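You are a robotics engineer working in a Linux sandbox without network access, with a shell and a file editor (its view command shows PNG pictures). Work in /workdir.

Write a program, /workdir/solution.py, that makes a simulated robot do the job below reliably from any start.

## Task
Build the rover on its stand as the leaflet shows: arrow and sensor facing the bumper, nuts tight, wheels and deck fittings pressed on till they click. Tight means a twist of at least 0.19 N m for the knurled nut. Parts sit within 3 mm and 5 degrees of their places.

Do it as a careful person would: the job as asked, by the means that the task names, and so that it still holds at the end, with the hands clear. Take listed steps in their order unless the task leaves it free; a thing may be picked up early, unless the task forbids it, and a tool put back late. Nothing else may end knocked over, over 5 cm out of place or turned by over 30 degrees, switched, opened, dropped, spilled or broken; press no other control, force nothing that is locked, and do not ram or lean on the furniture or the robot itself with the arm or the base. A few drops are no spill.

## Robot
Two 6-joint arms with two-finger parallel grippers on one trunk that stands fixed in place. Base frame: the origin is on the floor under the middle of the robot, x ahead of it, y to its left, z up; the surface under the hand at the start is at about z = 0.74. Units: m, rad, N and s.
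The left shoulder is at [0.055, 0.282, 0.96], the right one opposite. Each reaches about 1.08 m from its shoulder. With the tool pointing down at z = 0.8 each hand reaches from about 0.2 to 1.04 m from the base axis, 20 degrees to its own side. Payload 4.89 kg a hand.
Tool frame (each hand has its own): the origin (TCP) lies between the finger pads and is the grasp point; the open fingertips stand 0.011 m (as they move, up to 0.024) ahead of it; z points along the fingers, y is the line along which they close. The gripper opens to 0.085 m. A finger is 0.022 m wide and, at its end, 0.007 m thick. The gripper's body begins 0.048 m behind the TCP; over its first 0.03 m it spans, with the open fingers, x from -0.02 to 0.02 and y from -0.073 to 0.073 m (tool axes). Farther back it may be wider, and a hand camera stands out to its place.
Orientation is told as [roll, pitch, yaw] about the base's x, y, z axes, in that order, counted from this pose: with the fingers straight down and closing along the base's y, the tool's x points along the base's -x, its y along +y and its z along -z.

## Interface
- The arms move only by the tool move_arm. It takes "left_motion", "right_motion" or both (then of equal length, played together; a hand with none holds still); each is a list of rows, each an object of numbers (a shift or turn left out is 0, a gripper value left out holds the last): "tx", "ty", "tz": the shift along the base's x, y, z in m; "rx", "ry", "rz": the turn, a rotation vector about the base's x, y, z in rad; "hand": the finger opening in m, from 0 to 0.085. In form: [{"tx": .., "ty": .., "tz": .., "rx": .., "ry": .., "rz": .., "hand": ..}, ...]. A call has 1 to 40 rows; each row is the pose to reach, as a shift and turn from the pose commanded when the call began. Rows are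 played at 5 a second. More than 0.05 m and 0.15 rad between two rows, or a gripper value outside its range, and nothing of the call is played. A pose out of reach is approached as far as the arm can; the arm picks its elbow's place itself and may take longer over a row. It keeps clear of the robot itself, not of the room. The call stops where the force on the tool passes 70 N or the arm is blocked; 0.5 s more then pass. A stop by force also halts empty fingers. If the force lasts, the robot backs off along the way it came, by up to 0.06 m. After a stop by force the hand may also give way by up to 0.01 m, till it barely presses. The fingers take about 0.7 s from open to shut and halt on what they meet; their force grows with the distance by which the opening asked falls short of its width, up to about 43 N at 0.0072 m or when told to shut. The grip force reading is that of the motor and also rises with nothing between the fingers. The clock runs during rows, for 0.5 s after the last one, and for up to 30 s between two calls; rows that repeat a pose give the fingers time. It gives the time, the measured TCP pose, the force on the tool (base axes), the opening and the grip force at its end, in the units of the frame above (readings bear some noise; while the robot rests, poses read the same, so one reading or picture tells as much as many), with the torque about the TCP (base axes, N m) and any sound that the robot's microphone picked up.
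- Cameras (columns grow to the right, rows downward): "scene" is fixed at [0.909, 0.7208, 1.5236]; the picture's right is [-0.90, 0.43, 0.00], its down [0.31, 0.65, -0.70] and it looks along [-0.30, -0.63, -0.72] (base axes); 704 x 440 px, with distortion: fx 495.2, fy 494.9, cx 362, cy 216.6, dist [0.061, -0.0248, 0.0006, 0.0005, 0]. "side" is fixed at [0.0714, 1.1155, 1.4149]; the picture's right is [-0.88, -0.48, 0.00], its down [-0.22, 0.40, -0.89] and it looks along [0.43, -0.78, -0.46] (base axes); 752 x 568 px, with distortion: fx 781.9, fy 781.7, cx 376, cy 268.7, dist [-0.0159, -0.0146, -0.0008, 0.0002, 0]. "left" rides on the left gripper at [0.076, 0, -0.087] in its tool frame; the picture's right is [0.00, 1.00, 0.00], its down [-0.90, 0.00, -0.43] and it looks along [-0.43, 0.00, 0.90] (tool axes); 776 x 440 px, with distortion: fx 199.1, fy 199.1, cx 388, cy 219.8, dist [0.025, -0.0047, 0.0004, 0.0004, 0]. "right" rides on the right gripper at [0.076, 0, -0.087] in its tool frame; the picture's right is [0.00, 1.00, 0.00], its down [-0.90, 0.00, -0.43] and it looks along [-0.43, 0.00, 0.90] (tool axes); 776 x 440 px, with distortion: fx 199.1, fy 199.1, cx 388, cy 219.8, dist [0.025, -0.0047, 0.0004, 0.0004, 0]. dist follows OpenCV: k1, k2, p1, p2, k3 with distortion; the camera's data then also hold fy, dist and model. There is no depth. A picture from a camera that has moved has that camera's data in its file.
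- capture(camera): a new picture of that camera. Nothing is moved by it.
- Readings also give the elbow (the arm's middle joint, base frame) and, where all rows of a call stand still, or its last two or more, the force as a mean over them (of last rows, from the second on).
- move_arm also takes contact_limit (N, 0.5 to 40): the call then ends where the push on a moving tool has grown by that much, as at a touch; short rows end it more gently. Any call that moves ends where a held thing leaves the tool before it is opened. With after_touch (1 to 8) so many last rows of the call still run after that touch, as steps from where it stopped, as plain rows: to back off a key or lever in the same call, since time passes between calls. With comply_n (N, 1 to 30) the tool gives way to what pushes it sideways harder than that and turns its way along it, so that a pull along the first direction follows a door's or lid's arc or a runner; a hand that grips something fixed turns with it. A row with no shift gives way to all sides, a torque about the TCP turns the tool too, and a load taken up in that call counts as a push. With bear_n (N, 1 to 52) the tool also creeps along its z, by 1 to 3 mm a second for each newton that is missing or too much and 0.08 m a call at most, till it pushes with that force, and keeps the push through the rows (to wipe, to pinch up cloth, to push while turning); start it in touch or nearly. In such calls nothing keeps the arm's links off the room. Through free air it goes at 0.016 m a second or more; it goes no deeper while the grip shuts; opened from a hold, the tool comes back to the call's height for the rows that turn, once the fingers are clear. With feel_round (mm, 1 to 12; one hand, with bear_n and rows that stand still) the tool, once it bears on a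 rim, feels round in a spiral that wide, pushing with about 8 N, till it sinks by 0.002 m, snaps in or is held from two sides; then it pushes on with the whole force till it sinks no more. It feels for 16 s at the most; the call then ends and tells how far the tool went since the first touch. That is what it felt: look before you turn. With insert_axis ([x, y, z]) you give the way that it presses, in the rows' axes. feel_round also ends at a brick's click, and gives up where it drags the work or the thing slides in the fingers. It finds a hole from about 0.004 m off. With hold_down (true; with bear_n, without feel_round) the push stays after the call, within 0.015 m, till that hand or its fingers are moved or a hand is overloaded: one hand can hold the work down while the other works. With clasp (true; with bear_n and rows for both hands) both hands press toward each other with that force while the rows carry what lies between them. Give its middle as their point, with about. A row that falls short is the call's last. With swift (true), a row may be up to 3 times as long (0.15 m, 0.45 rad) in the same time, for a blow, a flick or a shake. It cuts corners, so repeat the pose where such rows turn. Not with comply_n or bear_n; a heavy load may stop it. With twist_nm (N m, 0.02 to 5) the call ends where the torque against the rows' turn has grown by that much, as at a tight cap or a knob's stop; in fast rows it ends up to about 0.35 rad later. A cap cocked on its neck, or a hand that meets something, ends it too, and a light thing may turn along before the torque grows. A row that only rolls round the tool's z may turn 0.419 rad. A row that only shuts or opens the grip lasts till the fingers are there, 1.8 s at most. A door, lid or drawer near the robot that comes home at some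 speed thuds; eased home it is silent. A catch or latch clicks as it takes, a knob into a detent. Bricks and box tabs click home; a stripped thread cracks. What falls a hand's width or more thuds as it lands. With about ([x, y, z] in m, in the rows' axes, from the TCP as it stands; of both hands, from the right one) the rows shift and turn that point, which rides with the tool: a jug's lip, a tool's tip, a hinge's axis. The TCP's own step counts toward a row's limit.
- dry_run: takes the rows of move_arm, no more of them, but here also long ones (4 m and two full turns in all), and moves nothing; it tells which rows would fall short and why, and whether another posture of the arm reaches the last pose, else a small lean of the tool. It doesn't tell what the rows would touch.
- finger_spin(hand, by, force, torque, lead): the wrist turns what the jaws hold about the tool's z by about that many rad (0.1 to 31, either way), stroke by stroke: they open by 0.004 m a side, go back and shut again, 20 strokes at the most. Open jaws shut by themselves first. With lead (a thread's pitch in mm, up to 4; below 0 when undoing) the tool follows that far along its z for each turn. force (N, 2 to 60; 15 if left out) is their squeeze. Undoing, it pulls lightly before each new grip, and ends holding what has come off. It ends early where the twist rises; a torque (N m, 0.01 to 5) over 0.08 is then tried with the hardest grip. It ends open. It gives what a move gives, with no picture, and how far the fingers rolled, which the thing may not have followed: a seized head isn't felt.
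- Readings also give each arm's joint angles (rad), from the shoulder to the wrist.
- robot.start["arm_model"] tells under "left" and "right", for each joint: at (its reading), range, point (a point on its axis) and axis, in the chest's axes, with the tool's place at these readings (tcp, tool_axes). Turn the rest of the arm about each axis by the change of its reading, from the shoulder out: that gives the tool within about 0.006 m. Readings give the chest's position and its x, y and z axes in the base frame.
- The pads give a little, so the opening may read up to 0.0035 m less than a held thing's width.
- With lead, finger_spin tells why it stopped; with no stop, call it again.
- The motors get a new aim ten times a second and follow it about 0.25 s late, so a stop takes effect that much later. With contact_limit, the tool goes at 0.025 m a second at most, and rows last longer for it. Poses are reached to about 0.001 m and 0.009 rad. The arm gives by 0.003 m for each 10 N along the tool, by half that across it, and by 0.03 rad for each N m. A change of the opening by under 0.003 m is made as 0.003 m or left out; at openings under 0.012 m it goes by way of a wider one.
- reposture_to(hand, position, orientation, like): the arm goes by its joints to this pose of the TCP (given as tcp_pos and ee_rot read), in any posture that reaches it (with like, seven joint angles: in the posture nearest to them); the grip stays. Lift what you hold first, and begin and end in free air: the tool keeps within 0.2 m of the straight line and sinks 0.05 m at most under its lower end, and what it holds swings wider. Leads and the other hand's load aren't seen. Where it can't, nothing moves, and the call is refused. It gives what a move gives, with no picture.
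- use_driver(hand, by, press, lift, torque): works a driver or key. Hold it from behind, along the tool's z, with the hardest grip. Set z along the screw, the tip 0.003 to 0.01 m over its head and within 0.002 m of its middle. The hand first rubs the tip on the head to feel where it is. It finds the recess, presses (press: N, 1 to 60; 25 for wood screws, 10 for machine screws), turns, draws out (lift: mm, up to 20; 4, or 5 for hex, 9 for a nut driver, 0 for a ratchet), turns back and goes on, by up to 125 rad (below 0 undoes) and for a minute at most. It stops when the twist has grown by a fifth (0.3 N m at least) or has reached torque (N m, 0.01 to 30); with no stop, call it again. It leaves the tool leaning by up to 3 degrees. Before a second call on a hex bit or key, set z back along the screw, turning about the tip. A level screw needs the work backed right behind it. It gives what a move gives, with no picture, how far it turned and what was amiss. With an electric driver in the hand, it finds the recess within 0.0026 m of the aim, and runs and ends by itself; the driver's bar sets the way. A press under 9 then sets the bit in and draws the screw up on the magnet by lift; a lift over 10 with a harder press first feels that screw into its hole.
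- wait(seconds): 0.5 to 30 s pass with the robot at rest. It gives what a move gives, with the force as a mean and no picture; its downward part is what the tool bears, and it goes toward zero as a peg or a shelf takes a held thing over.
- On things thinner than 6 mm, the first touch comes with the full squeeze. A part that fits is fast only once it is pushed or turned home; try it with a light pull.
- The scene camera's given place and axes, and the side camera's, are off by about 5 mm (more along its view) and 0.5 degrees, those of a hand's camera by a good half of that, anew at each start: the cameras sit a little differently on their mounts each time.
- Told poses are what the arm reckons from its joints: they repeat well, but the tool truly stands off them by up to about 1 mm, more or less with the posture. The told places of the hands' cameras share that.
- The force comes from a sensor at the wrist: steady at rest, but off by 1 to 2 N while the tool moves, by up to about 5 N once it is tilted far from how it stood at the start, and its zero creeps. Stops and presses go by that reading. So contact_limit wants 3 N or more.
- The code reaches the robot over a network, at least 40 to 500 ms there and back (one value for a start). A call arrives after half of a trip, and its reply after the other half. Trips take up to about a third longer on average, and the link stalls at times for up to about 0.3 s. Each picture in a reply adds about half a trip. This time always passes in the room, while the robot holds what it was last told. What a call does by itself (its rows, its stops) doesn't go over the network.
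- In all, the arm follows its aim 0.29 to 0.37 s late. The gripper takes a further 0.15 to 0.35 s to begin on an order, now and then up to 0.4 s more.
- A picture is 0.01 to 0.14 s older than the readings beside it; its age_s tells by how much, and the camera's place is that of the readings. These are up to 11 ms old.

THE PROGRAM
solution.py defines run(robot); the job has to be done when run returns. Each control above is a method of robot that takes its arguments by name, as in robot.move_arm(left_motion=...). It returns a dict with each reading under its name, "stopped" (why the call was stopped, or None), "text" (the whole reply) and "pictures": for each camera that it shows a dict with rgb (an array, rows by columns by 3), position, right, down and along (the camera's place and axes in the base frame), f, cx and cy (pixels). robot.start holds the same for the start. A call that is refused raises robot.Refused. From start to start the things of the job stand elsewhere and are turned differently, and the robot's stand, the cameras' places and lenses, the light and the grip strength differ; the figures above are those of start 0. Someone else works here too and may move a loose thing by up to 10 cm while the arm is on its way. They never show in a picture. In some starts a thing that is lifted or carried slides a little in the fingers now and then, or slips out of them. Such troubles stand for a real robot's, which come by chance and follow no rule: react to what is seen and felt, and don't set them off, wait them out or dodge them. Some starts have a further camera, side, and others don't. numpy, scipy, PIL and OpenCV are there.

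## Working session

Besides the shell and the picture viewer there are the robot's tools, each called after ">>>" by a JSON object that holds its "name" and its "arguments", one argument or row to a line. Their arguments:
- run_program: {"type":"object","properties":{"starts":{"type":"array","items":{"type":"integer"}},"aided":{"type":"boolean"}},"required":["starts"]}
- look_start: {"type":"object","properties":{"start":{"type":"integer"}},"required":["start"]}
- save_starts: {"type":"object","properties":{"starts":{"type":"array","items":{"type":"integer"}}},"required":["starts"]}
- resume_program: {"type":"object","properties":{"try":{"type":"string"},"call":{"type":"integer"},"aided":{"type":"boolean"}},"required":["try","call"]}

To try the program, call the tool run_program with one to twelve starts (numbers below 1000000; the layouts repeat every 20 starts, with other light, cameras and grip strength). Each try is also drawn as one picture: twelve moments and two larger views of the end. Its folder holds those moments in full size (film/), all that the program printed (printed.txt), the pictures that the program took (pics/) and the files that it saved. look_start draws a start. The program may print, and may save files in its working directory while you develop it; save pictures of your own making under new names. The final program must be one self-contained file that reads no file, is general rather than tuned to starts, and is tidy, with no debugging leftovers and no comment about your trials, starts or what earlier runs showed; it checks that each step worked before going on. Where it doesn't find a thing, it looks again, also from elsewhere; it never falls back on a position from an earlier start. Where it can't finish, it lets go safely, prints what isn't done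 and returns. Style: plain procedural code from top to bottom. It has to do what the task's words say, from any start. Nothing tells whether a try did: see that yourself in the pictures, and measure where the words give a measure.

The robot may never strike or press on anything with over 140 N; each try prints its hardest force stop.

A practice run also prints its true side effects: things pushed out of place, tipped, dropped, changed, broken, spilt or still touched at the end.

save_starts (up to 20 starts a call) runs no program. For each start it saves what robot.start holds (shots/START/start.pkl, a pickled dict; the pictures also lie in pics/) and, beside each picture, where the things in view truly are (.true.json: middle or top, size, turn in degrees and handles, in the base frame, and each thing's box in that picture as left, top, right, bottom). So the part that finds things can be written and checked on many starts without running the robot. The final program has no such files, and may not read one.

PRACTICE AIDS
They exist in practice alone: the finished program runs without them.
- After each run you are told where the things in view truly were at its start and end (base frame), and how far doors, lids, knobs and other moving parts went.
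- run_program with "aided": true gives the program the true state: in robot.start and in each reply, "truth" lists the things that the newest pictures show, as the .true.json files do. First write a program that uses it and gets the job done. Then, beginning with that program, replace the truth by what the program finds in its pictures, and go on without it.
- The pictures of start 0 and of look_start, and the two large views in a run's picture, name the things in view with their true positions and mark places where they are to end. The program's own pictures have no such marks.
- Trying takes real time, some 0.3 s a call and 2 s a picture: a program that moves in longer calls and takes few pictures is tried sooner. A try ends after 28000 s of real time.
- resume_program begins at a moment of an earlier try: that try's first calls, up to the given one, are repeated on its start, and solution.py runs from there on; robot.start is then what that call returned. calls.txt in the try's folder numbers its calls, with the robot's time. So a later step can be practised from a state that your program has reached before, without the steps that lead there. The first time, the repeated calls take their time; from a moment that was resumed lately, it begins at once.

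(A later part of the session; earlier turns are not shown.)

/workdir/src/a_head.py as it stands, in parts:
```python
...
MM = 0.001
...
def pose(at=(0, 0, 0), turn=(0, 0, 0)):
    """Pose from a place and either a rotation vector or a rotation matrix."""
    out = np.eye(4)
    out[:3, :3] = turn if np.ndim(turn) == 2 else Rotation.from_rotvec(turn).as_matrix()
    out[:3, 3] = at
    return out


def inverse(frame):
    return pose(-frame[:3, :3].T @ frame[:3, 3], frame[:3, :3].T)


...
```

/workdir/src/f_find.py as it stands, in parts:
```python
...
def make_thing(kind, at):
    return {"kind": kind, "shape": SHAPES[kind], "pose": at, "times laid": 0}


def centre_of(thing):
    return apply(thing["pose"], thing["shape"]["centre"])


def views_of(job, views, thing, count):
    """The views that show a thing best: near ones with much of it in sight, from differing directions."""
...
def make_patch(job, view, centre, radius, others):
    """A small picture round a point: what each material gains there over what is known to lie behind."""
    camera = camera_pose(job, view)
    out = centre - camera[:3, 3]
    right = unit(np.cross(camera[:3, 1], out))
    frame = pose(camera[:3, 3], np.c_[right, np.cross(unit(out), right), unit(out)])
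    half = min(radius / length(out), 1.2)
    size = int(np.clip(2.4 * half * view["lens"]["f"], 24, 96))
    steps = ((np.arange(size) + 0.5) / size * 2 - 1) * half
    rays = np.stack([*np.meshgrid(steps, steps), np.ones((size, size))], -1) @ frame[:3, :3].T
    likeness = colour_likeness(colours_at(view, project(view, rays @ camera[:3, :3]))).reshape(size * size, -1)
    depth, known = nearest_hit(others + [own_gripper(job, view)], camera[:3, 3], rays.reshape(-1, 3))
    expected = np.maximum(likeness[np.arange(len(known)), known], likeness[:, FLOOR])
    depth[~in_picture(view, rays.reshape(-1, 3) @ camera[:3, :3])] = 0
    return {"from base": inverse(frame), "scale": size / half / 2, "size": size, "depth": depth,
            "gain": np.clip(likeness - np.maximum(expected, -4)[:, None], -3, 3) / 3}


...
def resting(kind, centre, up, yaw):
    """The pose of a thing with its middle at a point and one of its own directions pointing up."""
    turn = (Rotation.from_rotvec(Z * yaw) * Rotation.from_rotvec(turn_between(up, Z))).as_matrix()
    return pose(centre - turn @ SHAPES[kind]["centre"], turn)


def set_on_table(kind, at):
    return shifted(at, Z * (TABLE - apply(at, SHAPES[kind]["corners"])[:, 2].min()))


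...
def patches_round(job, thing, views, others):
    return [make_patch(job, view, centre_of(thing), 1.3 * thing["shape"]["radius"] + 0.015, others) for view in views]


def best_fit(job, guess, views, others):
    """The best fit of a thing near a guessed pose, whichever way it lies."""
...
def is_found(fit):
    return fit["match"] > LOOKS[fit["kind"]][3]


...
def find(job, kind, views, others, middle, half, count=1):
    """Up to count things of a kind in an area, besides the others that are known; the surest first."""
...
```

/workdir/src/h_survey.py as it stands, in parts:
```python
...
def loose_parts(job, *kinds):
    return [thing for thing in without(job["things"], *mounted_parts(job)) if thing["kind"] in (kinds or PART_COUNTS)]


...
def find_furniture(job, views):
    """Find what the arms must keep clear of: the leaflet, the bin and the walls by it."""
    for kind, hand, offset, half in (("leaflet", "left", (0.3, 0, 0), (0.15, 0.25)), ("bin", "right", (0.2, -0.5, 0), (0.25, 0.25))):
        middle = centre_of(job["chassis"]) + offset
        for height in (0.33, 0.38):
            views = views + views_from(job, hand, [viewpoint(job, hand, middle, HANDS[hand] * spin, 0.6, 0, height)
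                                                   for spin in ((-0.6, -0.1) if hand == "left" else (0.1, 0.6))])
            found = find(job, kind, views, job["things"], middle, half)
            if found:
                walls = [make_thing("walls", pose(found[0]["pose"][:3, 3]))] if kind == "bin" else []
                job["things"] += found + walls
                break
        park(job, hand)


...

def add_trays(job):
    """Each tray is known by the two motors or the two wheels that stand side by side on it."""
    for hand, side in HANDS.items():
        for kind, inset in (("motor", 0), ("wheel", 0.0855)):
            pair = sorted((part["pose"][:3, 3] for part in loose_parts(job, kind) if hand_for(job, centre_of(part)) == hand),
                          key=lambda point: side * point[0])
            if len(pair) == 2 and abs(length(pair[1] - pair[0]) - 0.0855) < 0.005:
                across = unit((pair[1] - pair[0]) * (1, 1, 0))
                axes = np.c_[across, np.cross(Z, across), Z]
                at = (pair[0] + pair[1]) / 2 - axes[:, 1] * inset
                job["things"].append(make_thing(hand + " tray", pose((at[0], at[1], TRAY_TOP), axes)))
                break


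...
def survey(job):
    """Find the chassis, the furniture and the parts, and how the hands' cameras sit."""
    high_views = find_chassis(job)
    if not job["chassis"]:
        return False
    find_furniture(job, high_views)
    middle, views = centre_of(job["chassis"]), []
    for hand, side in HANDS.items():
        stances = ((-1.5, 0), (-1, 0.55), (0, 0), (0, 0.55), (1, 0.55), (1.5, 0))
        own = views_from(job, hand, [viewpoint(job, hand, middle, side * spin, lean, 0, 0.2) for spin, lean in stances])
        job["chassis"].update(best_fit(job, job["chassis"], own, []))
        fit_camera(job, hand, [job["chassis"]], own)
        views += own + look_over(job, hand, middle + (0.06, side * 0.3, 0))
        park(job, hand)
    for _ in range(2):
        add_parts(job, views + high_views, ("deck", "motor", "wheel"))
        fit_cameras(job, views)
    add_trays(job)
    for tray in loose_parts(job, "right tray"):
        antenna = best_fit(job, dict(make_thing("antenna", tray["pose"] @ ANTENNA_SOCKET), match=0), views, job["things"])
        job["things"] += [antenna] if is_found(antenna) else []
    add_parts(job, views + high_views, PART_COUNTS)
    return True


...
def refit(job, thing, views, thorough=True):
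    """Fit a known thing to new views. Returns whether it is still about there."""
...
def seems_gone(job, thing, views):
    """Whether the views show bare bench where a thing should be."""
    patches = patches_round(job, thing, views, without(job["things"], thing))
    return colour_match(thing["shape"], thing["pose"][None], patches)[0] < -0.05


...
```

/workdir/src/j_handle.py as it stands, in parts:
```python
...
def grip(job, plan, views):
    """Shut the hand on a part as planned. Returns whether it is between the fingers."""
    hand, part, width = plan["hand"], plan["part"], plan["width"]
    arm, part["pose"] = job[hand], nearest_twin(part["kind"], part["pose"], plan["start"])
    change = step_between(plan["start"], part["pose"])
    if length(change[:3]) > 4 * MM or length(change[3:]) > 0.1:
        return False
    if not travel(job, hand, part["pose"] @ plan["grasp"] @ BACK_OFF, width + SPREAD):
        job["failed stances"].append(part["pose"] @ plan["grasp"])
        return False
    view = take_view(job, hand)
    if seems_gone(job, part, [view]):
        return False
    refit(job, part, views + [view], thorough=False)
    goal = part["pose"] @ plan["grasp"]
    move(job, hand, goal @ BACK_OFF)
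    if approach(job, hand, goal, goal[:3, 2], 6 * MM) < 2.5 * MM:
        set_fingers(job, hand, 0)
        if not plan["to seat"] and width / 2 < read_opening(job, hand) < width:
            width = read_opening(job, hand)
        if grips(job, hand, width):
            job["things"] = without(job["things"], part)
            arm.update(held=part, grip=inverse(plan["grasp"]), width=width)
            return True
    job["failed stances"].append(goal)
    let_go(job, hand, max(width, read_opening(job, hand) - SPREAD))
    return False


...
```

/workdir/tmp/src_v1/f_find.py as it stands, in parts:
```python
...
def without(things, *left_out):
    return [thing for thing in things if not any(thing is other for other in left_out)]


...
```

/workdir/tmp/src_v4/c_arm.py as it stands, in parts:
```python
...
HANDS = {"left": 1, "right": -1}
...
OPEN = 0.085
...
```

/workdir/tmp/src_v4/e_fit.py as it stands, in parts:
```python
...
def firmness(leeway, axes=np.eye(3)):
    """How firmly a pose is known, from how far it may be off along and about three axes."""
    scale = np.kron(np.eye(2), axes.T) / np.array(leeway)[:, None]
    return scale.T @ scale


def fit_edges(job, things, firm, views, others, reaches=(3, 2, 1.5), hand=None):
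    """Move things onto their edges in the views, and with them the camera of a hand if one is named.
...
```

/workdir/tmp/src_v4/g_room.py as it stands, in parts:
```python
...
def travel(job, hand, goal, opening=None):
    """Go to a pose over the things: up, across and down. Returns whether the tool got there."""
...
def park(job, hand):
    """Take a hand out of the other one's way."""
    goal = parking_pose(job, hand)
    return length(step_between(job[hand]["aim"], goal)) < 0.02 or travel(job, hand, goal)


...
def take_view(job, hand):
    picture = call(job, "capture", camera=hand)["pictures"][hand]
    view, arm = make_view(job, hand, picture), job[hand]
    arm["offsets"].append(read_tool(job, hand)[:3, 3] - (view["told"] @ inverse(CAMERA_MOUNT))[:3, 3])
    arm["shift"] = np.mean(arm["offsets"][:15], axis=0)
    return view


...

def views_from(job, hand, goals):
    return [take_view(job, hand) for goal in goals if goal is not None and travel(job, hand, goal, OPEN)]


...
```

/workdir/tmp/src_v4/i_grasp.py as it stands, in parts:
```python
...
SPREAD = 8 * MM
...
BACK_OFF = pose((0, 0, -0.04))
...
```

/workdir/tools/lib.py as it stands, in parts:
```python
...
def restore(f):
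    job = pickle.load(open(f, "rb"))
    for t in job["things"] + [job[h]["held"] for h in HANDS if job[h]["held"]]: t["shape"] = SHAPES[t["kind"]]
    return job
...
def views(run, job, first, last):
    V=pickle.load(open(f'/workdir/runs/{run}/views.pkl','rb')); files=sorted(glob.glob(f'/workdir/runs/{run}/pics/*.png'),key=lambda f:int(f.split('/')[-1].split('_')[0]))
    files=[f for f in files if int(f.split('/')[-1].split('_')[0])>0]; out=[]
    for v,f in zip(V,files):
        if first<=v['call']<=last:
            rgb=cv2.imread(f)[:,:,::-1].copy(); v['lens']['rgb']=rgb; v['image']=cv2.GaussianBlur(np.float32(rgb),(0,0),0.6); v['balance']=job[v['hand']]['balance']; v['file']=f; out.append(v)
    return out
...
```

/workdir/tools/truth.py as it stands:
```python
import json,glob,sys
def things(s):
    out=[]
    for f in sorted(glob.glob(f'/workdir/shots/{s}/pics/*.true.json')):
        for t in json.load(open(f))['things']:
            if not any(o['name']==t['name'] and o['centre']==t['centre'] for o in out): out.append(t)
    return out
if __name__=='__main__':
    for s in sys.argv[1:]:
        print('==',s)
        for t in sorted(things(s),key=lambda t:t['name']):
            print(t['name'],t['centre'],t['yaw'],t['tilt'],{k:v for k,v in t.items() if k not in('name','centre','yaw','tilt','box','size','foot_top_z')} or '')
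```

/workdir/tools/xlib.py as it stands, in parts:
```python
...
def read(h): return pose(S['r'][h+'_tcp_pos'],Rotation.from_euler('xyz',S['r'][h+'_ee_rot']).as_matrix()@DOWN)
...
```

```bash
cd /workdir && cat src/z_run.py dev/debug.py dev/x_drop.py tools/lib.py
```

```text
# ---------------------------------------------------------------- the leaflet's steps

# For each kind of part (mm): how far short of its seat it is left by the hand that brings it, how far short it may
# stay once it has found its way in, and how far off it may look when the hand has let go.
INSERTIONS = {"motor": (0, 3, 2.5), "battery": (0, 2.5, 2.5), "deck": (0, 1.5, 2.5), "nut": (7, 8, 4.5), "wheel": (3, 6, 10),
              "board": (6, 7, 4), "sensor": (3, 4, 4), "antenna": (3, 4, 4), "beacon": (3, 4, 4)}
FITTINGS = {"board": (2, 0), "sensor": (-40, 0), "antenna": (44, 17), "beacon": (44, -15)}


def leaflet_steps():
    """The steps in their order: most put a kind of part into a seat in the chassis's frame, on a carrier step's part."""
    def step(name, kind=None, at=(0, 0, 0), side=1, carrier=None, wheels=()):
        return {"name": name, "kind": kind, "seat": pose(np.array(at) * MM, Z * np.pi * (side < 0)), "carrier": carrier,
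                "wheels": wheels, "part": None, "done": False, "tries": 0}

    ends, motors, wheels = {"front": -1, "rear": 1}, [], []
    for end, x in ends.items():
        for hand, y in HANDS.items():
            motors.append(step(f"{end} {hand} motor", "motor", (x * 53.5, y * 52.4, 13.3), y))
            wheels.append(step(f"{end} {hand} wheel", "wheel", (x * 53.5, y * 68.7, 13.3), y, motors[-1]))
        wheels.append(step(f"pressing the {end} wheels home", wheels=wheels[-2:]))
    deck = step("deck", "deck", (0, 0, 35))
    nuts = [step(end + " nut", "nut", (x * 78, 0, 42.5)) for end, x in ends.items()]
    fittings = [step(kind, kind, (x, y, 35), carrier=deck) for kind, (x, y) in FITTINGS.items()]
    return [*motors, step("battery", "battery", (0, 0, 12.4)), deck, *nuts, *wheels, *fittings]


def seat_of(job, step):
    carrier = step["carrier"]
    return (carrier["part"]["pose"] @ inverse(carrier["seat"]) if carrier else job["chassis"]["pose"]) @ step["seat"]


def is_seated(job, step, part, slack):
    seat = seat_of(job, step)
    error = step_between(seat, nearest_twin(step["kind"], part["pose"], seat))
    return length(error[:3]) < slack and length(error[3:]) < slack / 0.03


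def looks_seated(job, hand, step, part, slack, felt_home):
    """Whether a part is seen to sit in its seat; in doubt it is looked at from further directions.

    For a part that was felt or heard to go home, it is enough that the views agree with that.
    """
    views = []
    for _ in range(2):
        views += look_round(job, hand, part, 3, rays=[centre_of(part) - camera_pose(job, view)[:3, 3] for view in views])
        follow_rover(job, views)
        for thorough in (False, True) if felt_home else (True,):
            if refit(job, part, views, thorough) and is_seated(job, step, part, slack):
                return True
    return False


def seat_stance(job, hand, step, goal):
    """The tool's pose with the held part in its seat, and the way in which the part goes in."""
    seat = nearest_twin(step["kind"], seat_of(job, step), goal)
    return seat @ inverse(job[hand]["grip"]), -seat_of(job, step)[:3, 1 if step["kind"] == "wheel" else 2]


def enter(job, hand, kind, tool, way):
    """Lead the held part along its way into the seat, feeling for it if need be. Returns how far short it stays."""
    arm, left_short = job[hand], INSERTIONS[kind][0] * MM
    beyond = -left_short if kind == "wheel" else 1.5 * MM
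    short = approach(job, hand, shifted(tool, way * beyond), way, 0.022) - beyond
    if left_short + 1.5 * MM < short < 0.02:
        short = ease_in(job, hand, shifted(tool, -way * left_short), way, 5 if kind == "wheel" else 8) + left_short
    if INSERTIONS[kind][1] * MM < short < 0.02 and kind != "wheel" and grips(job, hand, arm["width"]):
        call(job, "move_arm", **{hand + "_motion": [{}, {}]}, bear_n=8, feel_round=3, insert_axis=way.tolist())
        arm["aim"] = read_tool(job, hand)
        short = (tool[:3, 3] - arm["aim"][:3, 3]) @ way
    return short


def make_fast(job, hand, step, clicks):
    """Tighten the held part or press it home, if its kind needs that now. Returns whether that went well."""
    if step["kind"] == "nut":
        return tighten(job, hand)
    return step["kind"] not in FITTINGS or press_home(job, {hand: -seat_of(job, step)[:3, 2]}, clicks)


def insert(job, hand, step, goal):
    """Carry the held part to its seat, bring it in and make it fast; goal is the twin of the seat that the grasp is for."""
    arm, kind, clicks = job[hand], step["kind"], job["clicks"] + 1
    for _ in range(4):
        if not still_holds(job, hand):
            break
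        tool, way = seat_stance(job, hand, step, goal)
        if not travel(job, hand, shifted(tool, -way * HOVER)):
            job["failed stances"].append(tool)
            continue
        if not line_up(job, hand, step["carrier"] and step["carrier"]["part"]) or not still_holds(job, hand):
            continue
        tool, way = seat_stance(job, hand, step, goal)
        off_axis = length(arm["grip"][:2, 3]) > 1.5 * MM or arm["grip"][2, 2] > -0.998
        if clearance(job["things"], [tool], arm["width"])[0] < -MM or kind == "nut" and off_axis:
            break
        move(job, hand, shifted(tool, -way * HOVER))
        short = enter(job, hand, kind, tool, way)
        if short < INSERTIONS[kind][1] * MM + MM and grips(job, hand, arm["width"]) and make_fast(job, hand, step, clicks):
            return True
        slide(job, hand, shifted(arm["aim"], -way * (HOVER - short)), 3 * MM, contact_limit=8)
    return False


def install(job, step, plan):
    """Mount the gripped part and look whether it sits right.

    A part that is in its seat already is lifted only if it proves loose, or it might take the rover along.
    """
    hand, part, kind = plan["hand"], plan["part"], step["kind"]
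    slack = INSERTIONS[kind][2] * MM
    is_home = is_seated(job, step, part, slack) and make_fast(job, hand, step, job["clicks"] + 1)
    if is_home or lift(job, hand) and insert(job, hand, step, plan["goal"]):
        let_go(job, hand, plan["width"])
        if looks_seated(job, hand, step, part, slack, kind == "nut" or kind in FITTINGS):
            part["pose"] = nearest_twin(kind, part["pose"], seat_of(job, step))
            step.update(part=part, done=True)


def mount(job, step):
    """One move that brings a step's part from wherever it lies to its seat, or nearer to it."""
    seat = seat_of(job, step)
    part = locate(job, step["kind"], seat)
    views = part and examine(job, hand_for(job, centre_of(part)), part)
    plan = views and plan_move(job, part, seat)
    if plan and (plan["part"] is not part or plan["hand"] != views[0]["hand"]):
        views = examine(job, plan["hand"], plan["part"])
    if plan and views and grip(job, plan, views):
        if plan["to seat"]:
            install(job, step, plan)
        elif lift(job, plan["hand"]):
            lay_down(job, plan["hand"], plan["goal"])
        put_aside(job, plan["hand"])


def press_wheels(job, step):
    """Press two opposite wheels home at once, so that the pushes cancel and the stand stays put."""
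    ways, width, clicks = {}, 2 * PINCHES["wheel"][0][1][0] * MM, step.setdefault("clicks", job["clicks"] + 2)
    park(job, "right")
    for hand, wheel in zip(HANDS, step["wheels"]):
        ways[hand] = -seat_of(job, wheel)[:3, 1]
        goal = upright(wheel["part"]["pose"][:3, 3] + Z * (fingertip(width) - 8 * MM), np.arctan2(ways[hand][1], ways[hand][0]))
        if travel(job, hand, goal @ BACK_OFF, width + SPREAD):
            job[hand]["width"] = width
            if approach(job, hand, goal, -Z, 6 * MM) < 2.5 * MM:
                set_fingers(job, hand, 0)
    step["done"] = felt_home = all(grips(job, hand, width) for hand in HANDS) and press_home(job, ways, clicks)
    for hand in HANDS:
        set_fingers(job, hand, width + SPREAD)
    for hand in HANDS:
        let_go(job, hand, width)
        park(job, hand)
    for hand, wheel in zip(HANDS, step["wheels"]):
        if felt_home:
            wheel["part"]["pose"] = seat_of(job, wheel)
        if not looks_seated(job, hand, wheel, wheel["part"], 3 * MM, felt_home):
            step["done"] = False
            if not is_seated(job, wheel, wheel["part"], 0.01) or seems_gone(job, wheel["part"], look_round(job, hand, wheel["part"], 1)):
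                wheel.update(part=None, done=False)
        park(job, hand)


def build(job):
    """Work at the first step that is not done, as long as there is one and its tries last."""
    while (step := next((step for step in job["steps"] if not step["done"]), None)) and step["tries"] < 24:
        step["tries"] += 1
        if step["wheels"]:
            press_wheels(job, step)
        else:
            mount(job, step)


def start_job(robot):
    job = {"robot": robot, "reply": robot.start, "random": np.random.default_rng(0), "clicks": 0,
           "failed stances": [], "least room": 0.0, "things": [], "chassis": None, "steps": leaflet_steps()}
    for hand in HANDS:
        model = {key: np.array(value, float) for key, value in robot.start["arm_model"][hand].items()}
        job[hand] = {"model": dict(model, chest=np.array(robot.start["chest position"])), "aim": read_tool(job, hand),
                     "mount": np.eye(4), "shift": np.zeros(3), "offsets": [], "balance": np.ones(3, np.float32), "held": None}
    return job


def run(robot):
    job = start_job(robot)
    if survey(job):
        build(job)
    else:
        print("The chassis was not found.")
    for hand in HANDS:
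        put_aside(job, hand)
        park(job, hand)
    undone = [step["name"] for step in job["steps"] if not step["done"]]
    print("Not done: " + ", ".join(undone) if undone else "The rover is built.")


# ---------------------------------------------------------------- development tracing
import pickle, time, sys, os, traceback
np.set_printoptions(suppress=True, linewidth=200, precision=1)
D = {"calls": 0, "views": [], "ims": [], "n": 0, "t0": time.time(), "job": None, "depth": 0, "cpu": {}}
LOG = open("trace.txt", "w")
def say(*a): print(f"[{D['calls']}|{D['job']['reply'].get('t',0):.0f}]" + " " * D["depth"], *a, flush=True, file=LOG)
def show(T): return f"{T[:3,3]*1000}{Rotation.from_matrix(T[:3,:3]).as_euler('xyz',degrees=True)}"
def mm(d): return f"{d[:3]*1000}{np.degrees(d[3:])}"
def tilt(T): return f"spin {np.degrees(np.arctan2(-T[1,0],-T[0,0])):.0f} lean {np.degrees(angle(T[:3,2],-Z)):.0f}"
def traced(name, before=None, after=None):
    inner = globals()[name]
    def wrapper(*a, **k):
        memo = before(*a, **k) if before else None
        t = time.process_time(); r = inner(*a, **k); D["cpu"][name] = D["cpu"].get(name, 0) + time.process_time() - t
        if after: after(r, memo, *a, **k)
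        return r
    globals()[name] = wrapper
def overlay(job, thing, v, others=(), size=240, text=""):
    C = camera_pose(job, v); U = project(v, apply(inverse(C) @ thing['pose'], thing['shape']['corners']))
    c = (U.min(0) + U.max(0)) / 2; s = size / (np.ptp(U, axis=0).max() + 24)
    M = np.array([[s, 0, size/2 - s*c[0]], [0, s, size/2 - s*c[1]]]); im = cv2.warpAffine(v['lens']['rgb'], M, (size, size), flags=cv2.INTER_CUBIC)
    im = (255 * (im / 255.) ** 0.8).astype(np.uint8); e = visible_edges(job, thing, v, list(others))
    if len(e['chosen']):
        t = edge_errors(job, thing, v, e, 1.5); u = project(v, apply(inverse(C), t['points']))
        for p, f, x in zip((u - c) * s + size / 2, t['found'], t['expected']):
            if np.abs(p).max() < 2000: cv2.circle(im, (int(p[0]*8), int(p[1]*8)), 7, (0,255,0) if f > 0.4 else (255,0,255) if x > 0 else (0,200,255), -1, cv2.LINE_AA, 3)
    im = np.ascontiguousarray(im[::-1, ::-1]); cv2.putText(im, f"{v.get('call')} {text}", (3, 13), 0, 0.42, (255, 255, 0), 1, cv2.LINE_AA); return im
def flush_sheet(name):
    ims, D["ims"] = D["ims"], []
    if ims:
        ims += [np.zeros_like(ims[0])] * (-len(ims) % 6)
        cv2.imwrite(f"sheet_{name}.jpg", np.vstack([np.hstack(ims[i:i+6]) for i in range(0, len(ims), 6)])[:, :, ::-1], [1, 88])
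def strip(x, memo):
    if id(x) in memo: return memo[id(x)]
    if isinstance(x, dict):
        out = memo[id(x)] = {}
        out.update({k: strip(v, memo) for k, v in x.items() if k not in ("robot", "shape", "pictures", "image", "rgb", "arm_model")}); return out
    return [strip(v, memo) for v in x] if isinstance(x, list) else x
def checkpoint(job, name): pickle.dump(strip(job, {}), open(f"state_{D['calls']:04d}_{name}.pkl", "wb"))
def restore(f):
    job = pickle.load(open(f, "rb"))
    for t in job["things"] + [job[h]["held"] for h in HANDS if job[h]["held"]]: t["shape"] = SHAPES[t["kind"]]; t["pose"] = nudged(t["pose"], np.zeros(6))
    return job
def convert(job):
    if "done" in job["steps"][0]: return job
    old={s["name"]:s for s in job["steps"]}; job["steps"]=leaflet_steps()
    for s in job["steps"]:
        if s["wheels"]: s["done"]=bool(old[s["wheels"][1]["name"]].get("pressed"))
        else: s["part"]=old[s["name"]]["part"]; s["done"]=s["part"] is not None
    for t in job["things"]: t.setdefault("times laid",0)
    return job
def a_call(r, _, job, control, **k):
    D["calls"] += 1
    extra = [l for l in r["text"].splitlines() if not l.startswith(("t:", "stops so far", "left_", "right_", "chest", "left joints", "right joints"))]
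    if control != "capture" and (extra or r["stopped"]):
        h = k.get("hand") or ("left" if "left_motion" in k else "right")
        say(control, h, {a: b for a, b in k.items() if "motion" not in a and a != "hand"}, "|", " ".join(extra).replace("the force on the tool changed by as much as was asked; the commanded pose now lies on the row's line, as far along as the tool got", "contact")[:330], "F", r[h + "_force"], "w", r[h + "_opening"])
def a_view(v, _, job, hand):
    v["call"] = D["calls"]; D["views"].append(strip(v, {}))
def a_refit(r, before, job, thing, views, thorough=True):
    if thorough or not r or length(step_between(before, thing["pose"])[:3]) > 1.5 * MM:
        say("refit" if thorough else "quick", thing["kind"], r, f"{D['last']:.2f}", show(thing["pose"]), "moved", step_between(before, thing["pose"])[:3] * 1000)
    if thorough: D["ims"] += [overlay(job, thing, v, without(job["things"], thing), text=f"{thing['kind']} {D['last']:.2f}") for v in views[:3]]
def a_plan(r, t, job, part, *a, **k):
    oth = r and without(job['things'], r['part'])
    say("plan", r and f"{r['hand']} {r['part']['kind']} {'seat' if r['to seat'] else 'REST'} least {job['least room']*1000:.1f} cost {r['cost']:.2f} w {r['width']*1000:.0f} pick {tilt(r['start'] @ r['grasp'])} room {clearance(oth,[r['start']@r['grasp']],r['width']+SPREAD)*1000} place {tilt(r['goal'] @ r['grasp'])} room {clearance(oth,[r['goal']@r['grasp']],r['width']+SPREAD)*1000} grip {inverse(r['grasp'])[:3,3]*1000}", f"{time.process_time()-t:.1f}s")
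def b_line(job, hand, *a): D["fits"] = []; return job[hand]["grip"]
def a_refined(r, _, job, thing, views, others, *a, **k):
    D["last"] = r["match"]; D["jobnow"] = job; D.setdefault("fits", []).append((r, views, others)); del D["fits"][:-2]
def a_best(r, *a, **k): D["last"] = r["match"]
def a_line(r, grip, job, hand, *a):
    say("line_up", r, "grip change", mm(step_between(grip, job[hand]["grip"])), [round(float(f[0]["match"]), 2) for f in D["fits"]], "w", read_opening(job, hand))
    if D["fits"]:
        fit, views, others = max(D["fits"], key=lambda f: f[0]["match"])
        job = D["jobnow"]
        D["ims"] += [overlay(job, fit, v, others, text=f"held {fit['match']:.2f}") for v in views]
        D["ims"] += [overlay(job, make_thing("rover", job["chassis"]["pose"]), views[-1], [fit] + others[-2:], text="rover")]
def a_edges(r, _, *a, **k): D["outline"] = r[0]
def a_follow(r, before, job, *a, **k):
    d = step_between(before, job["chassis"]["pose"])
    if not r or length(d[:3]) > 0.8 * MM or len(a) > 2: say("rover", r, f"{D['outline']:.2f}", mm(d), "helper" if len(a) > 2 else "", (job[a[2]]["mount"] - D["job"][a[2]]["mount"])[:3, 3] * 1000 if len(a) > 2 else "")
def a_approach(r, _, job, hand, goal, way, distance):
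    say("approach", hand, f"short {r*1000:.1f}", "off", mm(step_between(goal, read_tool(job, hand))), "F", read_force(job, hand))
def b_press(job, *a): D["pushes"] = []; D["from"] = {h: read_tool(job, h)[:3, 3] for h in HANDS}
def a_push(r, _, job, shifts): D["pushes"].append(" ".join(f"{(read_tool(job,h)[:3,3]-D['from'][h])*1000}{r[h]}" for h in shifts))
def a_press(r, *a): say("press/ease", r, *("\n          " + p for p in D["pushes"]))
def a_seated(r, _, job, step, part, *a):
    seat = seat_of(job, step); say("seated", step["name"], r, mm(step_between(seat, nearest_twin(step["kind"], part["pose"], seat))))
def b_mount(job, step):
    D["depth"] = 0; checkpoint(job, step["name"].replace(" ", "_")); say("==", step["name"], f"real {time.time()-D['t0']:.0f}s"); D["depth"] = 1; return D["calls"]
def a_mount(r, n, job, step): flush_sheet(f"{n:04d}_" + step["name"].replace(" ", "_")); pickle.dump(D["views"], open("views.pkl", "wb"))
def a_survey(r, _, job):
    for h in HANDS: say(h, "mount", mm(step_between(np.eye(4), job[h]["mount"])), "shift", job[h]["shift"] * 1000)
    say("survey", " ".join(f"{t['kind']}:{t.get('match',0):.2f}" for t in job["things"]), job["chassis"] and show(job["chassis"]["pose"]))
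    pickle.dump(D["views"], open("views.pkl", "wb"))
def a_travel(r, _, job, hand, goal, opening=None):
    if not r: say("travel failed", hand, show(goal), "at", show(read_tool(job, hand)))
traced("call", None, a_call); traced("take_view", None, a_view); traced("refit", lambda job, thing, *a, **k: thing["pose"], a_refit)
traced("plan_move", lambda *a, **k: time.process_time(), a_plan); traced("line_up", b_line, a_line); traced("refined", None, a_refined); traced("best_fit", None, a_best)
traced("fit_edges", None, a_edges); traced("follow_rover", lambda job, *a, **k: job["chassis"]["pose"], a_follow); traced("approach", None, a_approach)
traced("push", None, a_push); traced("press_home", b_press, a_press); traced("ease_in", b_press, a_press); traced("is_seated", None, a_seated); traced("mount", b_mount, a_mount)
traced("survey", None, a_survey); traced("travel", None, a_travel); traced("look_round"); traced("fit_camera"); traced("whole_rover")
traced("find", None, lambda r, _, job, kind, *a, **k: job["chassis"] and D["depth"] and say("find", kind, [(round(t["match"], 2), centre_of(t) * 1000) for t in r]))
traced("search", lambda job, kind, middle: say("search", kind, middle * 1000)); traced("put_aside", lambda job, hand: job[hand]["held"] and say("put_aside"))
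traced("grip", None, lambda r, _, job, plan, *a: say("pick", r, "w", read_opening(job, plan["hand"])))
traced("lift", None, lambda r, _, job, hand: r or say("lift False")); traced("way_out", None, lambda r, *a: r.any() and say("way_out aside", r * 1000))
traced("seems_gone", None, lambda r, _, job, thing, views: r and say("seems gone", thing["kind"]))
traced("press_wheels", lambda job, step: (checkpoint(job, "press"), say("== press wheels")))
RESUME = None
_start_job, _survey, _run = start_job, survey, run
def start_job(robot):
    D["resumed"] = RESUME and robot.start.get("t", 1) > 0
    if D["resumed"]:
        job = convert(restore(RESUME)); job.update(robot=robot, reply=dict(job["reply"], **robot.start)); D["calls"] = int(os.path.basename(RESUME).split("_")[1])
    else: job = _start_job(robot)
    D["job"] = job; return job
def survey(job): return D["resumed"] or _survey(job)
def run(robot):
    try: _run(robot)
    except Exception: traceback.print_exc(file=LOG); print("CRASH", traceback.format_exc()[-500:])
    flush_sheet("end"); pickle.dump(D["views"], open("views.pkl", "wb")); checkpoint(D["job"], "end")
    say("cpu", {k: round(v) for k, v in D["cpu"].items() if v > 5}, f"total {time.process_time():.0f} real {time.time()-D['t0']:.0f}s")


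# ---- practice only: let parts fall on purpose, to try the recovery
DROP = {"rng": None, "plan": {}, "count": {}}
_play = play
def play(job, hand, tools, opening=None, **options):
    if DROP["rng"] is None:
        DROP["rng"] = rng = np.random.default_rng(int(abs(job["reply"]["left_tcp_pos"][0] + 3 * job["reply"]["right_tcp_pos"][1]) * 1e5))
        for s in job["steps"]:
            if s["kind"] and rng.random() < {"motor": 0.12, "wheel": 0.25, "nut": 0.25, "deck": 0.2, "battery": 0.2}.get(s["kind"], 0.55):
                DROP["plan"][s["name"]] = int(rng.integers(0, 4))
    step = next((s for s in job["steps"] if not s["done"]), None)
    if step and job[hand]["held"] and not options and step["name"] in DROP["plan"]:
        DROP["plan"][step["name"]] -= 1
        if DROP["plan"][step["name"]] < 0 or len(tools) > 6:
            del DROP["plan"][step["name"]]
            _play(job, hand, tools[:int(DROP["rng"].integers(1, len(tools) + 1))])
            say("DROP", job[hand]["held"]["kind"], (apply(job[hand]["aim"] @ job[hand]["grip"], job[hand]["held"]["shape"]["centre"]) - job["chassis"]["pose"][:3, 3]) * 1000)
            set_fingers(job, hand, job[hand]["width"] + 0.012); call(job, "wait", seconds=0.5); set_fingers(job, hand, 0)
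            return False
    return _play(job, hand, tools, opening, **options)
"""offline: load the program's sources and logs"""
import sys,pickle,glob,time; sys.path.insert(0,'/workdir/tools')
for _f in sorted(glob.glob('/workdir/src/[a-z]_*.py')): exec(compile(open(_f).read(),_f,'exec'))
import truth
np.set_printoptions(suppress=True,linewidth=200,precision=2)
NAMES={'battery pack':'battery','controller board':'board','gear motor':'motor','knurled nut':'nut','range sensor':'sensor','rover wheel':'wheel','signal beacon':'beacon','stub antenna':'antenna','top deck':'deck'}
def blank_job():
    job={'random':np.random.default_rng(0),'clicks':0}
    for h in HANDS: job[h]={'mount':np.eye(4),'shift':np.zeros(3),'balance':np.ones(3,np.float32),'offset':np.zeros(3)}
    return job
def load(f):
    job=blank_job(); V=[]
    for tag,h,r,p in pickle.load(open(f,'rb')):
        job['reply']=r; v=make_view(job,h,p); v['tag']=tag; V.append(v)
    for h in HANDS: balance_colours(job,h,[v for v in V if v['hand']==h][:5])
    return job,V
def overlay(job,thing,v,others=(),size=300,dots=True):
    C=camera_pose(job,v); sh=thing['shape']; U=project(v,apply(inverse(C)@thing['pose'],sh['corners']))
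    c=(U.min(0)+U.max(0))/2; s=size/(np.ptp(U,axis=0).max()+16)
    M=np.array([[s,0,size/2-s*c[0]],[0,s,size/2-s*c[1]]]); im=cv2.warpAffine(v['lens']['rgb'],M,(size,size),flags=cv2.INTER_CUBIC)
    im=(255*(im/255.)**0.8).astype(np.uint8)
    e=visible_edges(job,thing,v,list(others))
    if len(e['chosen']) and dots:
        t=edge_errors(job,thing,v,e,1.5); u=project(v,apply(inverse(C),t['points']))
        for p,f,x in zip((u-c)*s+size/2,t['found'],t['expected']): cv2.circle(im,(int(p[0]*8),int(p[1]*8)),9,(0,255,0) if f>0.4 else (255,0,255) if x>0 else (0,200,255),-1,cv2.LINE_AA,3)
    return np.ascontiguousarray(im[::-1,::-1])
def sheet(ims,n,f='/workdir/tmp/a.png'):
    ims=list(ims); ims+=[np.zeros_like(ims[0])]*(-len(ims)%n)
    cv2.imwrite(f,np.vstack([np.hstack(ims[i:i+n]) for i in range(0,len(ims),n)])[:,:,::-1])
def label(im,t): cv2.putText(im,t,(3,13),0,0.45,(255,255,0),1,cv2.LINE_AA); return im
def show(T): return f"{T[:3,3]*1000} {Rotation.from_matrix(T[:3,:3]).as_euler('xyz',degrees=True)}"
PAL={"floor":(190,160,110),"black":(45,45,45),"grey":(130,130,135),"white":(235,235,235),"steel":(190,190,200),"red":(190,30,40),"yellow":(220,190,30),"brass":(170,120,20),"orange":(240,120,10),"green":(20,130,50),"teal":(0,140,140),"blue":(30,70,180)}
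def render(things,target,az,el,half=0.12,size=400):
    d=-np.array([np.cos(el)*np.cos(az),np.cos(el)*np.sin(az),np.sin(el)]); r=unit(np.cross(d,Z)); u=np.cross(r,d); eye=target-d*0.6
    g=np.linspace(-half,half,size); ways=(d*0.6+r*g[None,:,None]-u*g[:,None,None]).reshape(-1,3)
    R=[nearest_hit([t for t in things if t.get('kind')!='walls'],eye,w) for w in np.array_split(ways,16)]; reach,col=(np.concatenate(c) for c in zip(*R))
    tab=(TABLE-eye[2])/ways[:,2]; rgb=np.array(list(PAL.values()),float)[col]; rgb[reach>tab]=(215,185,135); reach=np.minimum(reach,tab)
    P=(eye+ways*reach[:,None]).reshape(size,size,3); n=unit(np.cross(np.gradient(P,axis=0),np.gradient(P,axis=1)))
    return np.ascontiguousarray(np.uint8(np.clip(rgb.reshape(size,size,3)*(0.55+0.5*np.abs(n@unit(np.array([.3,.5,.8]))))[...,None],0,255)))
def tilt(T): return f"({np.degrees(np.arctan2(-T[1,0],-T[0,0])):.0f},{np.degrees(angle(T[:3,2],-Z)):.0f})"
def restore(f):
    job = pickle.load(open(f, "rb"))
    for t in job["things"] + [job[h]["held"] for h in HANDS if job[h]["held"]]: t["shape"] = SHAPES[t["kind"]]
    return job
def state(run, call): return convert(restore(glob.glob(f'/workdir/runs/{run}/state_{call:04d}_*.pkl')[0]))
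def pl(r,job):
    if not r: return None
    oth=without(job['things'],r['part'])
    return f"{r['hand']} {r['part']['kind']} {'seat' if r['to seat'] else 'REST'} cost {r['cost']:.2f} w {r['width']*1000:.0f} pick {tilt(r['start']@r['grasp'])} room {clearance(oth,[r['start']@r['grasp']],r['width']+SPREAD)*1000} place {tilt(r['goal']@r['grasp'])} room {clearance(oth,[r['goal']@r['grasp']],r['width']+SPREAD)*1000} grip {inverse(r['grasp'])[:3,3]*1000} up {r['goal'][2,:3]}"
def convert(job):
    if "done" in job["steps"][0]: return job
    old={s["name"]:s for s in job["steps"]}; job["steps"]=leaflet_steps()
    for s in job["steps"]:
        if s["wheels"]: s["done"]=bool(old[s["wheels"][1]["name"]].get("pressed"))
        else: s["part"]=old[s["name"]]["part"]; s["done"]=s["part"] is not None
    for t in job["things"]: t.setdefault("times laid",0)
    return job
def views(run, job, first, last):
    V=pickle.load(open(f'/workdir/runs/{run}/views.pkl','rb')); files=sorted(glob.glob(f'/workdir/runs/{run}/pics/*.png'),key=lambda f:int(f.split('/')[-1].split('_')[0]))
    files=[f for f in files if int(f.split('/')[-1].split('_')[0])>0]; out=[]
    for v,f in zip(V,files):
        if first<=v['call']<=last:
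            rgb=cv2.imread(f)[:,:,::-1].copy(); v['lens']['rgb']=rgb; v['image']=cv2.GaussianBlur(np.float32(rgb),(0,0),0.6); v['balance']=job[v['hand']]['balance']; v['file']=f; out.append(v)
    return out
def crop(job,v,point,half=0.06,size=300):
    C=camera_pose(job,v); p=apply(inverse(C),np.array(point)); c=project(v,p); s=size/(2*half*v['lens']['f']/p[2])
    im=cv2.warpAffine(v['lens']['rgb'],np.array([[s,0,size/2-s*c[0]],[0,s,size/2-s*c[1]]]),(size,size),flags=cv2.INTER_CUBIC)
    return np.ascontiguousarray((255*(im/255.)**0.8).astype(np.uint8)[::-1,::-1])
```

```bash
cd /workdir && cat tmp/t6.py; ls runs | tail -40; ls -t tmp | head -30; df -h . | tail -1
```

```text
exec(open('/workdir/tools/lib.py').read())
import os
for d in sorted(glob.glob('/workdir/runs/'+sys.argv[1])):
    run=os.path.basename(d); f=sorted(glob.glob(d+'/state_*'))[0]; job=restore(f); job['steps']=[]
    b=loose_parts(job,'leaflet'); T=inverse(job['chassis']['pose'])
    def s(t): return f"{t['match']:.2f} {(T@t['pose'])[:2,3].round(3)*1000} {np.degrees(np.arctan(t['pose'][1,0]/t['pose'][0,0])):.0f}"
    V=views(run,job,0,19); V=V[:8]
    for h in HANDS: job[h]['mount']=np.eye(4)
    mid=centre_of(job['chassis'])+(0.3,0,0); out=[]
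    sp=likely_spots(job,'leaflet',V,[job['chassis']],mid,(0.15,0.25))
    for p in sp[:4]:
        fit=best_fit(job,make_thing('leaflet',resting('leaflet',p,Z,0)),V,[job['chassis']]); out.append(f"{apply(T,p)[:2].round(2)}>"+s(fit))
    print(run[4:],b and s(b[0]),'|',' | '.join(out),flush=True)
018_start0
018_start12
018_start14
018_start4
019_start101
019_start103
019_start104
019_start108
019_start109
019_start112
019_start113
019_start114
019_start115
019_start116
019_start117
019_start118
020_start200
020_start201
020_start202
020_start205
020_start206
020_start207
020_start209
020_start210
020_start211
020_start213
020_start218
020_start219
021_start203
021_start204
021_start208
021_start212
021_start214
021_start215
021_start216
021_start217
021_start225
021_start229
021_start231
021_start233
o1.txt
o2.txt
t6.py
a.png
t5.py
t4.py
t3.py
t2.py
t1.py
two.py
tcol2.py
colpix.pkl
tcol.py
t205.py
tfind.py
src_v4
t218b.py
t218.py
v6.py
c1.txt
c2.txt
chain.py
conv.py
v5.py
v4.py
v3.py
src_v3
p_b.txt
p_a.txt
src_v2
/dev/vda        252G  8.1G   74G  10% /
```

```bash
cd /workdir && cat > tmp/t7.py <<'E'
exec(open('/workdir/tools/lib.py').read())
import os
for d in sorted(glob.glob('/workdir/runs/'+sys.argv[1])):
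    run=os.path.basename(d); f=sorted(glob.glob(d+'/state_*'))[0]; job=restore(f); job['steps']=[]
    b=loose_parts(job,'leaflet'); T=inverse(job['chassis']['pose'])
    def s(t): return f"{t['match']:.2f} {((t['pose']-job['chassis']['pose'])[:2,3]*1000).round()} {np.degrees(np.arctan(t['pose'][1,0]/t['pose'][0,0])):.0f}"
    V=views(run,job,0,19); V=V[:8]
    for h in HANDS: job[h]['mount']=np.eye(4)
    mid=centre_of(job['chassis'])+(0.3,0,0); out=[]; t0=time.time()
    h=centre_of(make_thing('leaflet', set_on_table('leaflet', np.eye(4))))[2]
    for dx,dy in ((0,-0.08),(0,0),(0,0.08),(-0.05,0.03)):
        p=np.array([mid[0]+dx,mid[1]+dy,h])
        fit=best_fit(job,make_thing('leaflet',resting('leaflet',p,Z,0)),V,[job['chassis']]); out.append(s(fit))
    print(run[4:],b and s(b[0]),'|',' | '.join(out),f"{time.time()-t0:.0f}s",flush=True)
E
export OMP_NUM_THREADS=1 OPENBLAS_NUM_THREADS=1; (python3 tmp/t7.py "021_*" > tmp/o1.txt 2>&1 &) ; python3 tmp/t7.py "020_*" > tmp/o2.txt 2>&1; sleep 5; cat tmp/o1.txt tmp/o2.txt
```

```text
start203 0.66 [228.  81.] 3 | 0.70 [219.  80.] -0 | 0.90 [206.  98.] -2 | 1.15 [202.  98.] -1 | 1.01 [203.  97.] -1 1s
start204 0.64 [ 463. -199.] -14 | 1.07 [217.  42.] 0 | 1.09 [217.  42.] 0 | 1.09 [217.  42.] 0 | 1.08 [217.  42.] 0 1s
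start208 0.93 [220.  18.] -4 | 1.01 [217.  18.] -4 | 0.89 [224.  19.] -3 | 1.01 [217.  18.] -4 | 1.11 [215.  13.] -2 1s
start212 0.59 [298.  48.] -19 | 1.01 [221.  57.] -3 | 1.08 [217.  61.] -3 | 1.10 [217.  61.] -3 | 1.13 [216.  61.] -3 1s
start214 0.93 [230. -42.] 2 | 1.02 [226. -41.] 3 | 1.02 [228. -41.] 2 | 0.83 [228. -33.] 2 | 1.01 [228. -45.] 2 1s
start215 0.96 [214.  35.] 3 | 0.97 [222.  20.] 4 | 0.91 [220.  26.] 2 | 0.93 [217.  20.] 2 | 0.96 [223.  21.] 4 1s
start216 1.01 [215. -13.] -2 | 1.04 [216. -13.] -2 | 1.06 [218. -15.] -0 | 1.03 [218. -15.] -0 | 1.01 [216. -13.] -2 1s
start217 0.99 [222.   7.] 5 | 0.96 [222.   8.] 4 | 0.98 [223.   8.] 4 | 0.78 [225.  10.] 0 | 0.91 [219.   7.] 2 1s
start225 0.92 [225.  56.] -0 | 1.11 [223.  44.] 1 | 1.17 [222.  44.] 1 | 0.95 [227.  51.] 2 | 1.14 [220.  44.] 1 1s
start229 1.04 [224.  16.] -1 | 1.12 [223.  15.] -0 | 1.03 [224.  14.] -1 | 0.98 [227.  10.] -1 | 1.13 [224.  15.] -0 1s
start231 1.06 [229. -31.] -1 | 1.13 [229. -31.] -1 | 1.12 [230. -31.] -1 | 0.86 [230.  -7.] -1 | 1.06 [229. -25.] -0 1s
start233 1.07 [217.  -1.] 2 | 1.06 [217.  -1.] 2 | 1.05 [217.  -1.] 2 | 0.86 [226.  -4.] 2 | 0.87 [221.  -2.] 3 1s
start200 1.23 [225. -31.] 2 | 1.23 [225. -31.] 2 | 1.23 [225. -31.] 2 | 1.22 [225. -31.] 2 | 1.23 [225. -31.] 2 2s
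start201 1.00 [215.   1.] 1 | 1.14 [216.  -5.] 3 | 0.92 [216.   1.] 2 | 1.01 [217.  -5.] 2 | 0.95 [216.   1.] 1 2s
start202 0.78 [224. -19.] 1 | 1.15 [217.  12.] 1 | 1.14 [217.  13.] 1 | 1.17 [217.  12.] 1 | 1.01 [221.  13.] 0 1s
start205 0.73 [236.  34.] 2 | 0.81 [226.  38.] 1 | 0.84 [227.  54.] 1 | 0.89 [222.  46.] 2 | 0.88 [223.  47.] 1 1s
start206 0.80 [213.   2.] 2 | 1.11 [200.   2.] -0 | 0.89 [204.   2.] -1 | 0.78 [215.   3.] 1 | 0.78 [216.   4.] 1 1s
start207 0.74 [430. 168.] -1 | 0.96 [212. -48.] 1 | 1.02 [212. -48.] 1 | 1.08 [210. -48.] 0 | 0.94 [212. -45.] 1 2s
start209 1.00 [230.  17.] -1 | 0.93 [232.  18.] -1 | 1.11 [227.  16.] 0 | 1.02 [228.  16.] -0 | 1.00 [229.  17.] -1 1s
start210 0.63 [262.  60.] 12 | 0.82 [216.  48.] 1 | 0.70 [215.  55.] 1 | 0.73 [217.  66.] 1 | 0.93 [204.  52.] 1 2s
start211 0.97 [225. -20.] -1 | 1.30 [223. -25.] -1 | 1.30 [223. -26.] -1 | 1.26 [223. -25.] -1 | 1.26 [223. -25.] -1 1s
start213 0.61 [307.  -6.] -18 | 1.00 [216.   2.] 3 | 0.93 [218.   1.] 3 | 1.01 [216.  -3.] 3 | 0.79 [221.   5.] 1 1s
start218 0.66 [343. -29.] -10 | 1.05 [205.  27.] -2 | 1.19 [203.  24.] -2 | 1.10 [205.  21.] -2 | 1.18 [203.  24.] -2 1s
start219 1.09 [229.   7.] 1 | 0.90 [231.   2.] 1 | 1.00 [232.  12.] 0 | 1.09 [230.   9.] 0 | 1.01 [231.  11.] 0 1s
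```

```bash
cd /workdir && cp -r src tmp/src_v5 && python3 - <<'E'
import re
def sub(f,a,b):
    s=open(f).read(); assert s.count(a)==1,(f,a,s.count(a)); open(f,'w').write(s.replace(a,b))
sub('src/f_find.py','''"size": size, "depth": depth,
''','''"size": size, "depth": depth, "plain": expected > -2,
''')
sub('src/h_survey.py','''    """Whether the views show bare bench where a thing should be."""
    patches = patches_round(job, thing, views, without(job["things"], thing))
''','''    """Whether the views plainly show the bench, or what else lies behind, where a thing should be."""
    patches = [dict(patch, gain=np.maximum(patch["gain"], -1.0 * patch["plain"][:, None]))
               for patch in patches_round(job, thing, views, without(job["things"], thing))]
''')
sub('src/j_handle.py','''    if not travel(job, hand, part["pose"] @ plan["grasp"] @ BACK_OFF, width + SPREAD):
        job["failed stances"].append(part["pose"] @ plan["grasp"])
        return False
    view = take_view(job, hand)
    if seems_gone(job, part, [view]):
        return False
    refit(job, part, views + [view], thorough=False)
''','''    last_look = views_from(job, hand, [part["pose"] @ plan["grasp"] @ BACK_OFF], width + SPREAD)
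    if not last_look or seems_gone(job, part, last_look):
        job["failed stances"].append(part["pose"] @ plan["grasp"])
        return False
    refit(job, part, views + last_look, thorough=False)
''')
sub('src/g_room.py','''def views_from(job, hand, goals):
    return [take_view(job, hand) for goal in goals if goal is not None and travel(job, hand, goal, OPEN)]''','''def views_from(job, hand, goals, opening=OPEN):
    return [take_view(job, hand) for goal in goals if goal is not None and travel(job, hand, goal, opening)]''')
sub('src/h_survey.py','''    """Find what the arms must keep clear of: the leaflet, the bin and the walls by it."""''','''    """Find what the arms must keep clear of: the leaflet, the bin and the walls by it. Returns the views so far."""''')
sub('src/h_survey.py','''            found = find(job, kind, views, job["things"], middle, half)
            if found:
                walls = [make_thing("walls", pose(found[0]["pose"][:3, 3]))] if kind == "bin" else []
                job["things"] += found + walls
                break
        park(job, hand)
''','''            guesses = [set_on_table(kind, resting(kind, middle + Y * aside, Z, 0)) for aside in (-0.08, 0, 0.08)]
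            fits = [best_fit(job, make_thing(kind, at), views, job["things"]) for at in guesses]
            fit = max(fits + find(job, kind, views, job["things"], middle, half), key=lambda fit: fit["match"])
            if is_found(fit):
                job["things"] += [fit, make_thing("walls", pose(fit["pose"][:3, 3]))] if kind == "bin" else [fit]
                break
        park(job, hand)
    return views
''')
sub('src/h_survey.py','''    find_furniture(job, high_views)
    middle, views''','''    high_views = find_furniture(job, high_views)
    middle, views''')
sub('src/h_survey.py','''    add_trays(job)
    for tray''','''    for thing in loose_parts(job, "bin"):
        fit_edges(job, [thing], [firmness((0.01, 0.01, MM, 0.002, 0.002, 0.05))], views_of(job, views + high_views, thing, 6),
                  [], (6, 5, 3, 2))
    add_trays(job)
    for tray''')
E
tools/tr.sh 021_start231 255 345 | cut -c1-260
```

```text
[256|458]  find battery [(np.float64(1.4), array([729.9, 411.2, 761. ]))]
[262|466]  refit battery True 1.30 [729.7 411.6 761.3][  0.2   1.4 151.1] moved [-0.2  0.4  0.3]
[262|466]  lift False
[262|466] == battery real 726s
[268|474]  refit battery True 1.25 [729.8 411.5 761.7][ -0.2   2.1 151. ] moved [ 0.  -0.1  0.4]
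[268|474]  plan left battery seat least 0.8 cost 0.46 w 69 pick spin -29 lean 2 room [12.] place spin 0 lean 0 room [6.] grip [-0.   0.  13.7] 0.3s
[273|483]  approach left short -0.2 off [ 0.4 -0.8 -0.2][ 0.1 -0.2 -0.2] F [-0.7  0.   0.2]
[274|484]  pick True w 0.07
[274|484]  seated battery False [ 30.2 371.7 -15.4][ -0.   -1.8 -29.2]
[283|501]  rover True 0.62 [0.8 0.1 1.2][-0. -0.  0.] helper [-0.6  1.2  0.4]
[283|501]  line_up True grip change [-0.1  0.3  0.7][ 0.3  1.6 -0.2] [1.0, 0.91] w 0.07
[286|508]  approach left short 1.2 off [ 0.4 -0.   1.2][ 0.2 -0.1  0.1] F [-1.7  0.3  2.8]
[294|518]  refit battery True 1.22 [699.9  39.3 778.6][  0.2   0.9 179.9] moved [-0.5 -0.7  1.6]
[294|518]  seated battery True [-0.2 -0.2  0.1][-0.1 -1.2 -0.2]
[294|518] == deck real 789s
[300|530]  refit deck True 1.52 [788.8 243.  766.7][-0.1 -0.  85.9] moved [-0.1  0.1  0. ]
[300|530]  plan left deck seat least 0.8 cost 0.52 w 56 pick spin 86 lean 0 room [12.] place spin 0 lean 0 room [5.2] grip [-0.   0.  12.9] 11.6s
[305|554]  approach left short -0.2 off [ 0.  -0.6 -0.2][-0.1  0.3  0.2] F [-1.5 -0.1  0.4]
[306|555]  pick True w 0.056
[306|555]  seated deck False [ 88.7 203.3 -34.4][ 0.2 -0.1 85.7]
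[310|563]  DROP deck [15.  34.  73.6]
[313|567]  travel failed left [700.3  39.7 843.9][-179.9   -0.2 -179.8] at [715.2  74.1 857.1][-179.7   -0.5 -165.5]
[315|571]  search deck [715.2  73.7 896.5]
[323|577]  find deck [(np.float64(1.38), array([716. ,  72.1, 796.9]))]
[329|588]  refit deck True 1.46 [716.1  72.  800.3][-0.3 -0.1 12.7] moved [ 0.1 -0.1 -0.6]
[329|588] == deck real 868s
[335|597]  refit deck True 1.46 [716.   72.2 800.6][-0.1 -0.1 12.7] moved [-0.1  0.2  0.3]
[335|597]  plan left deck seat least 0.8 cost 0.86 w 56 pick spin 13 lean 0 room [4.7] place spin 0 lean 0 room [5.2] grip [-0.   0.  12.9] 0.3s
[340|607]  approach left short 0.1 off [-0.4  0.1  0.1][ 0.4 -0.  -0.1] F [-1.2 -0.3  1.5]
[341|609]  pick True w 0.056
[341|609]  seated deck False [15.9 32.6 -0.4][ 0.1 -0.3 12.6]
```

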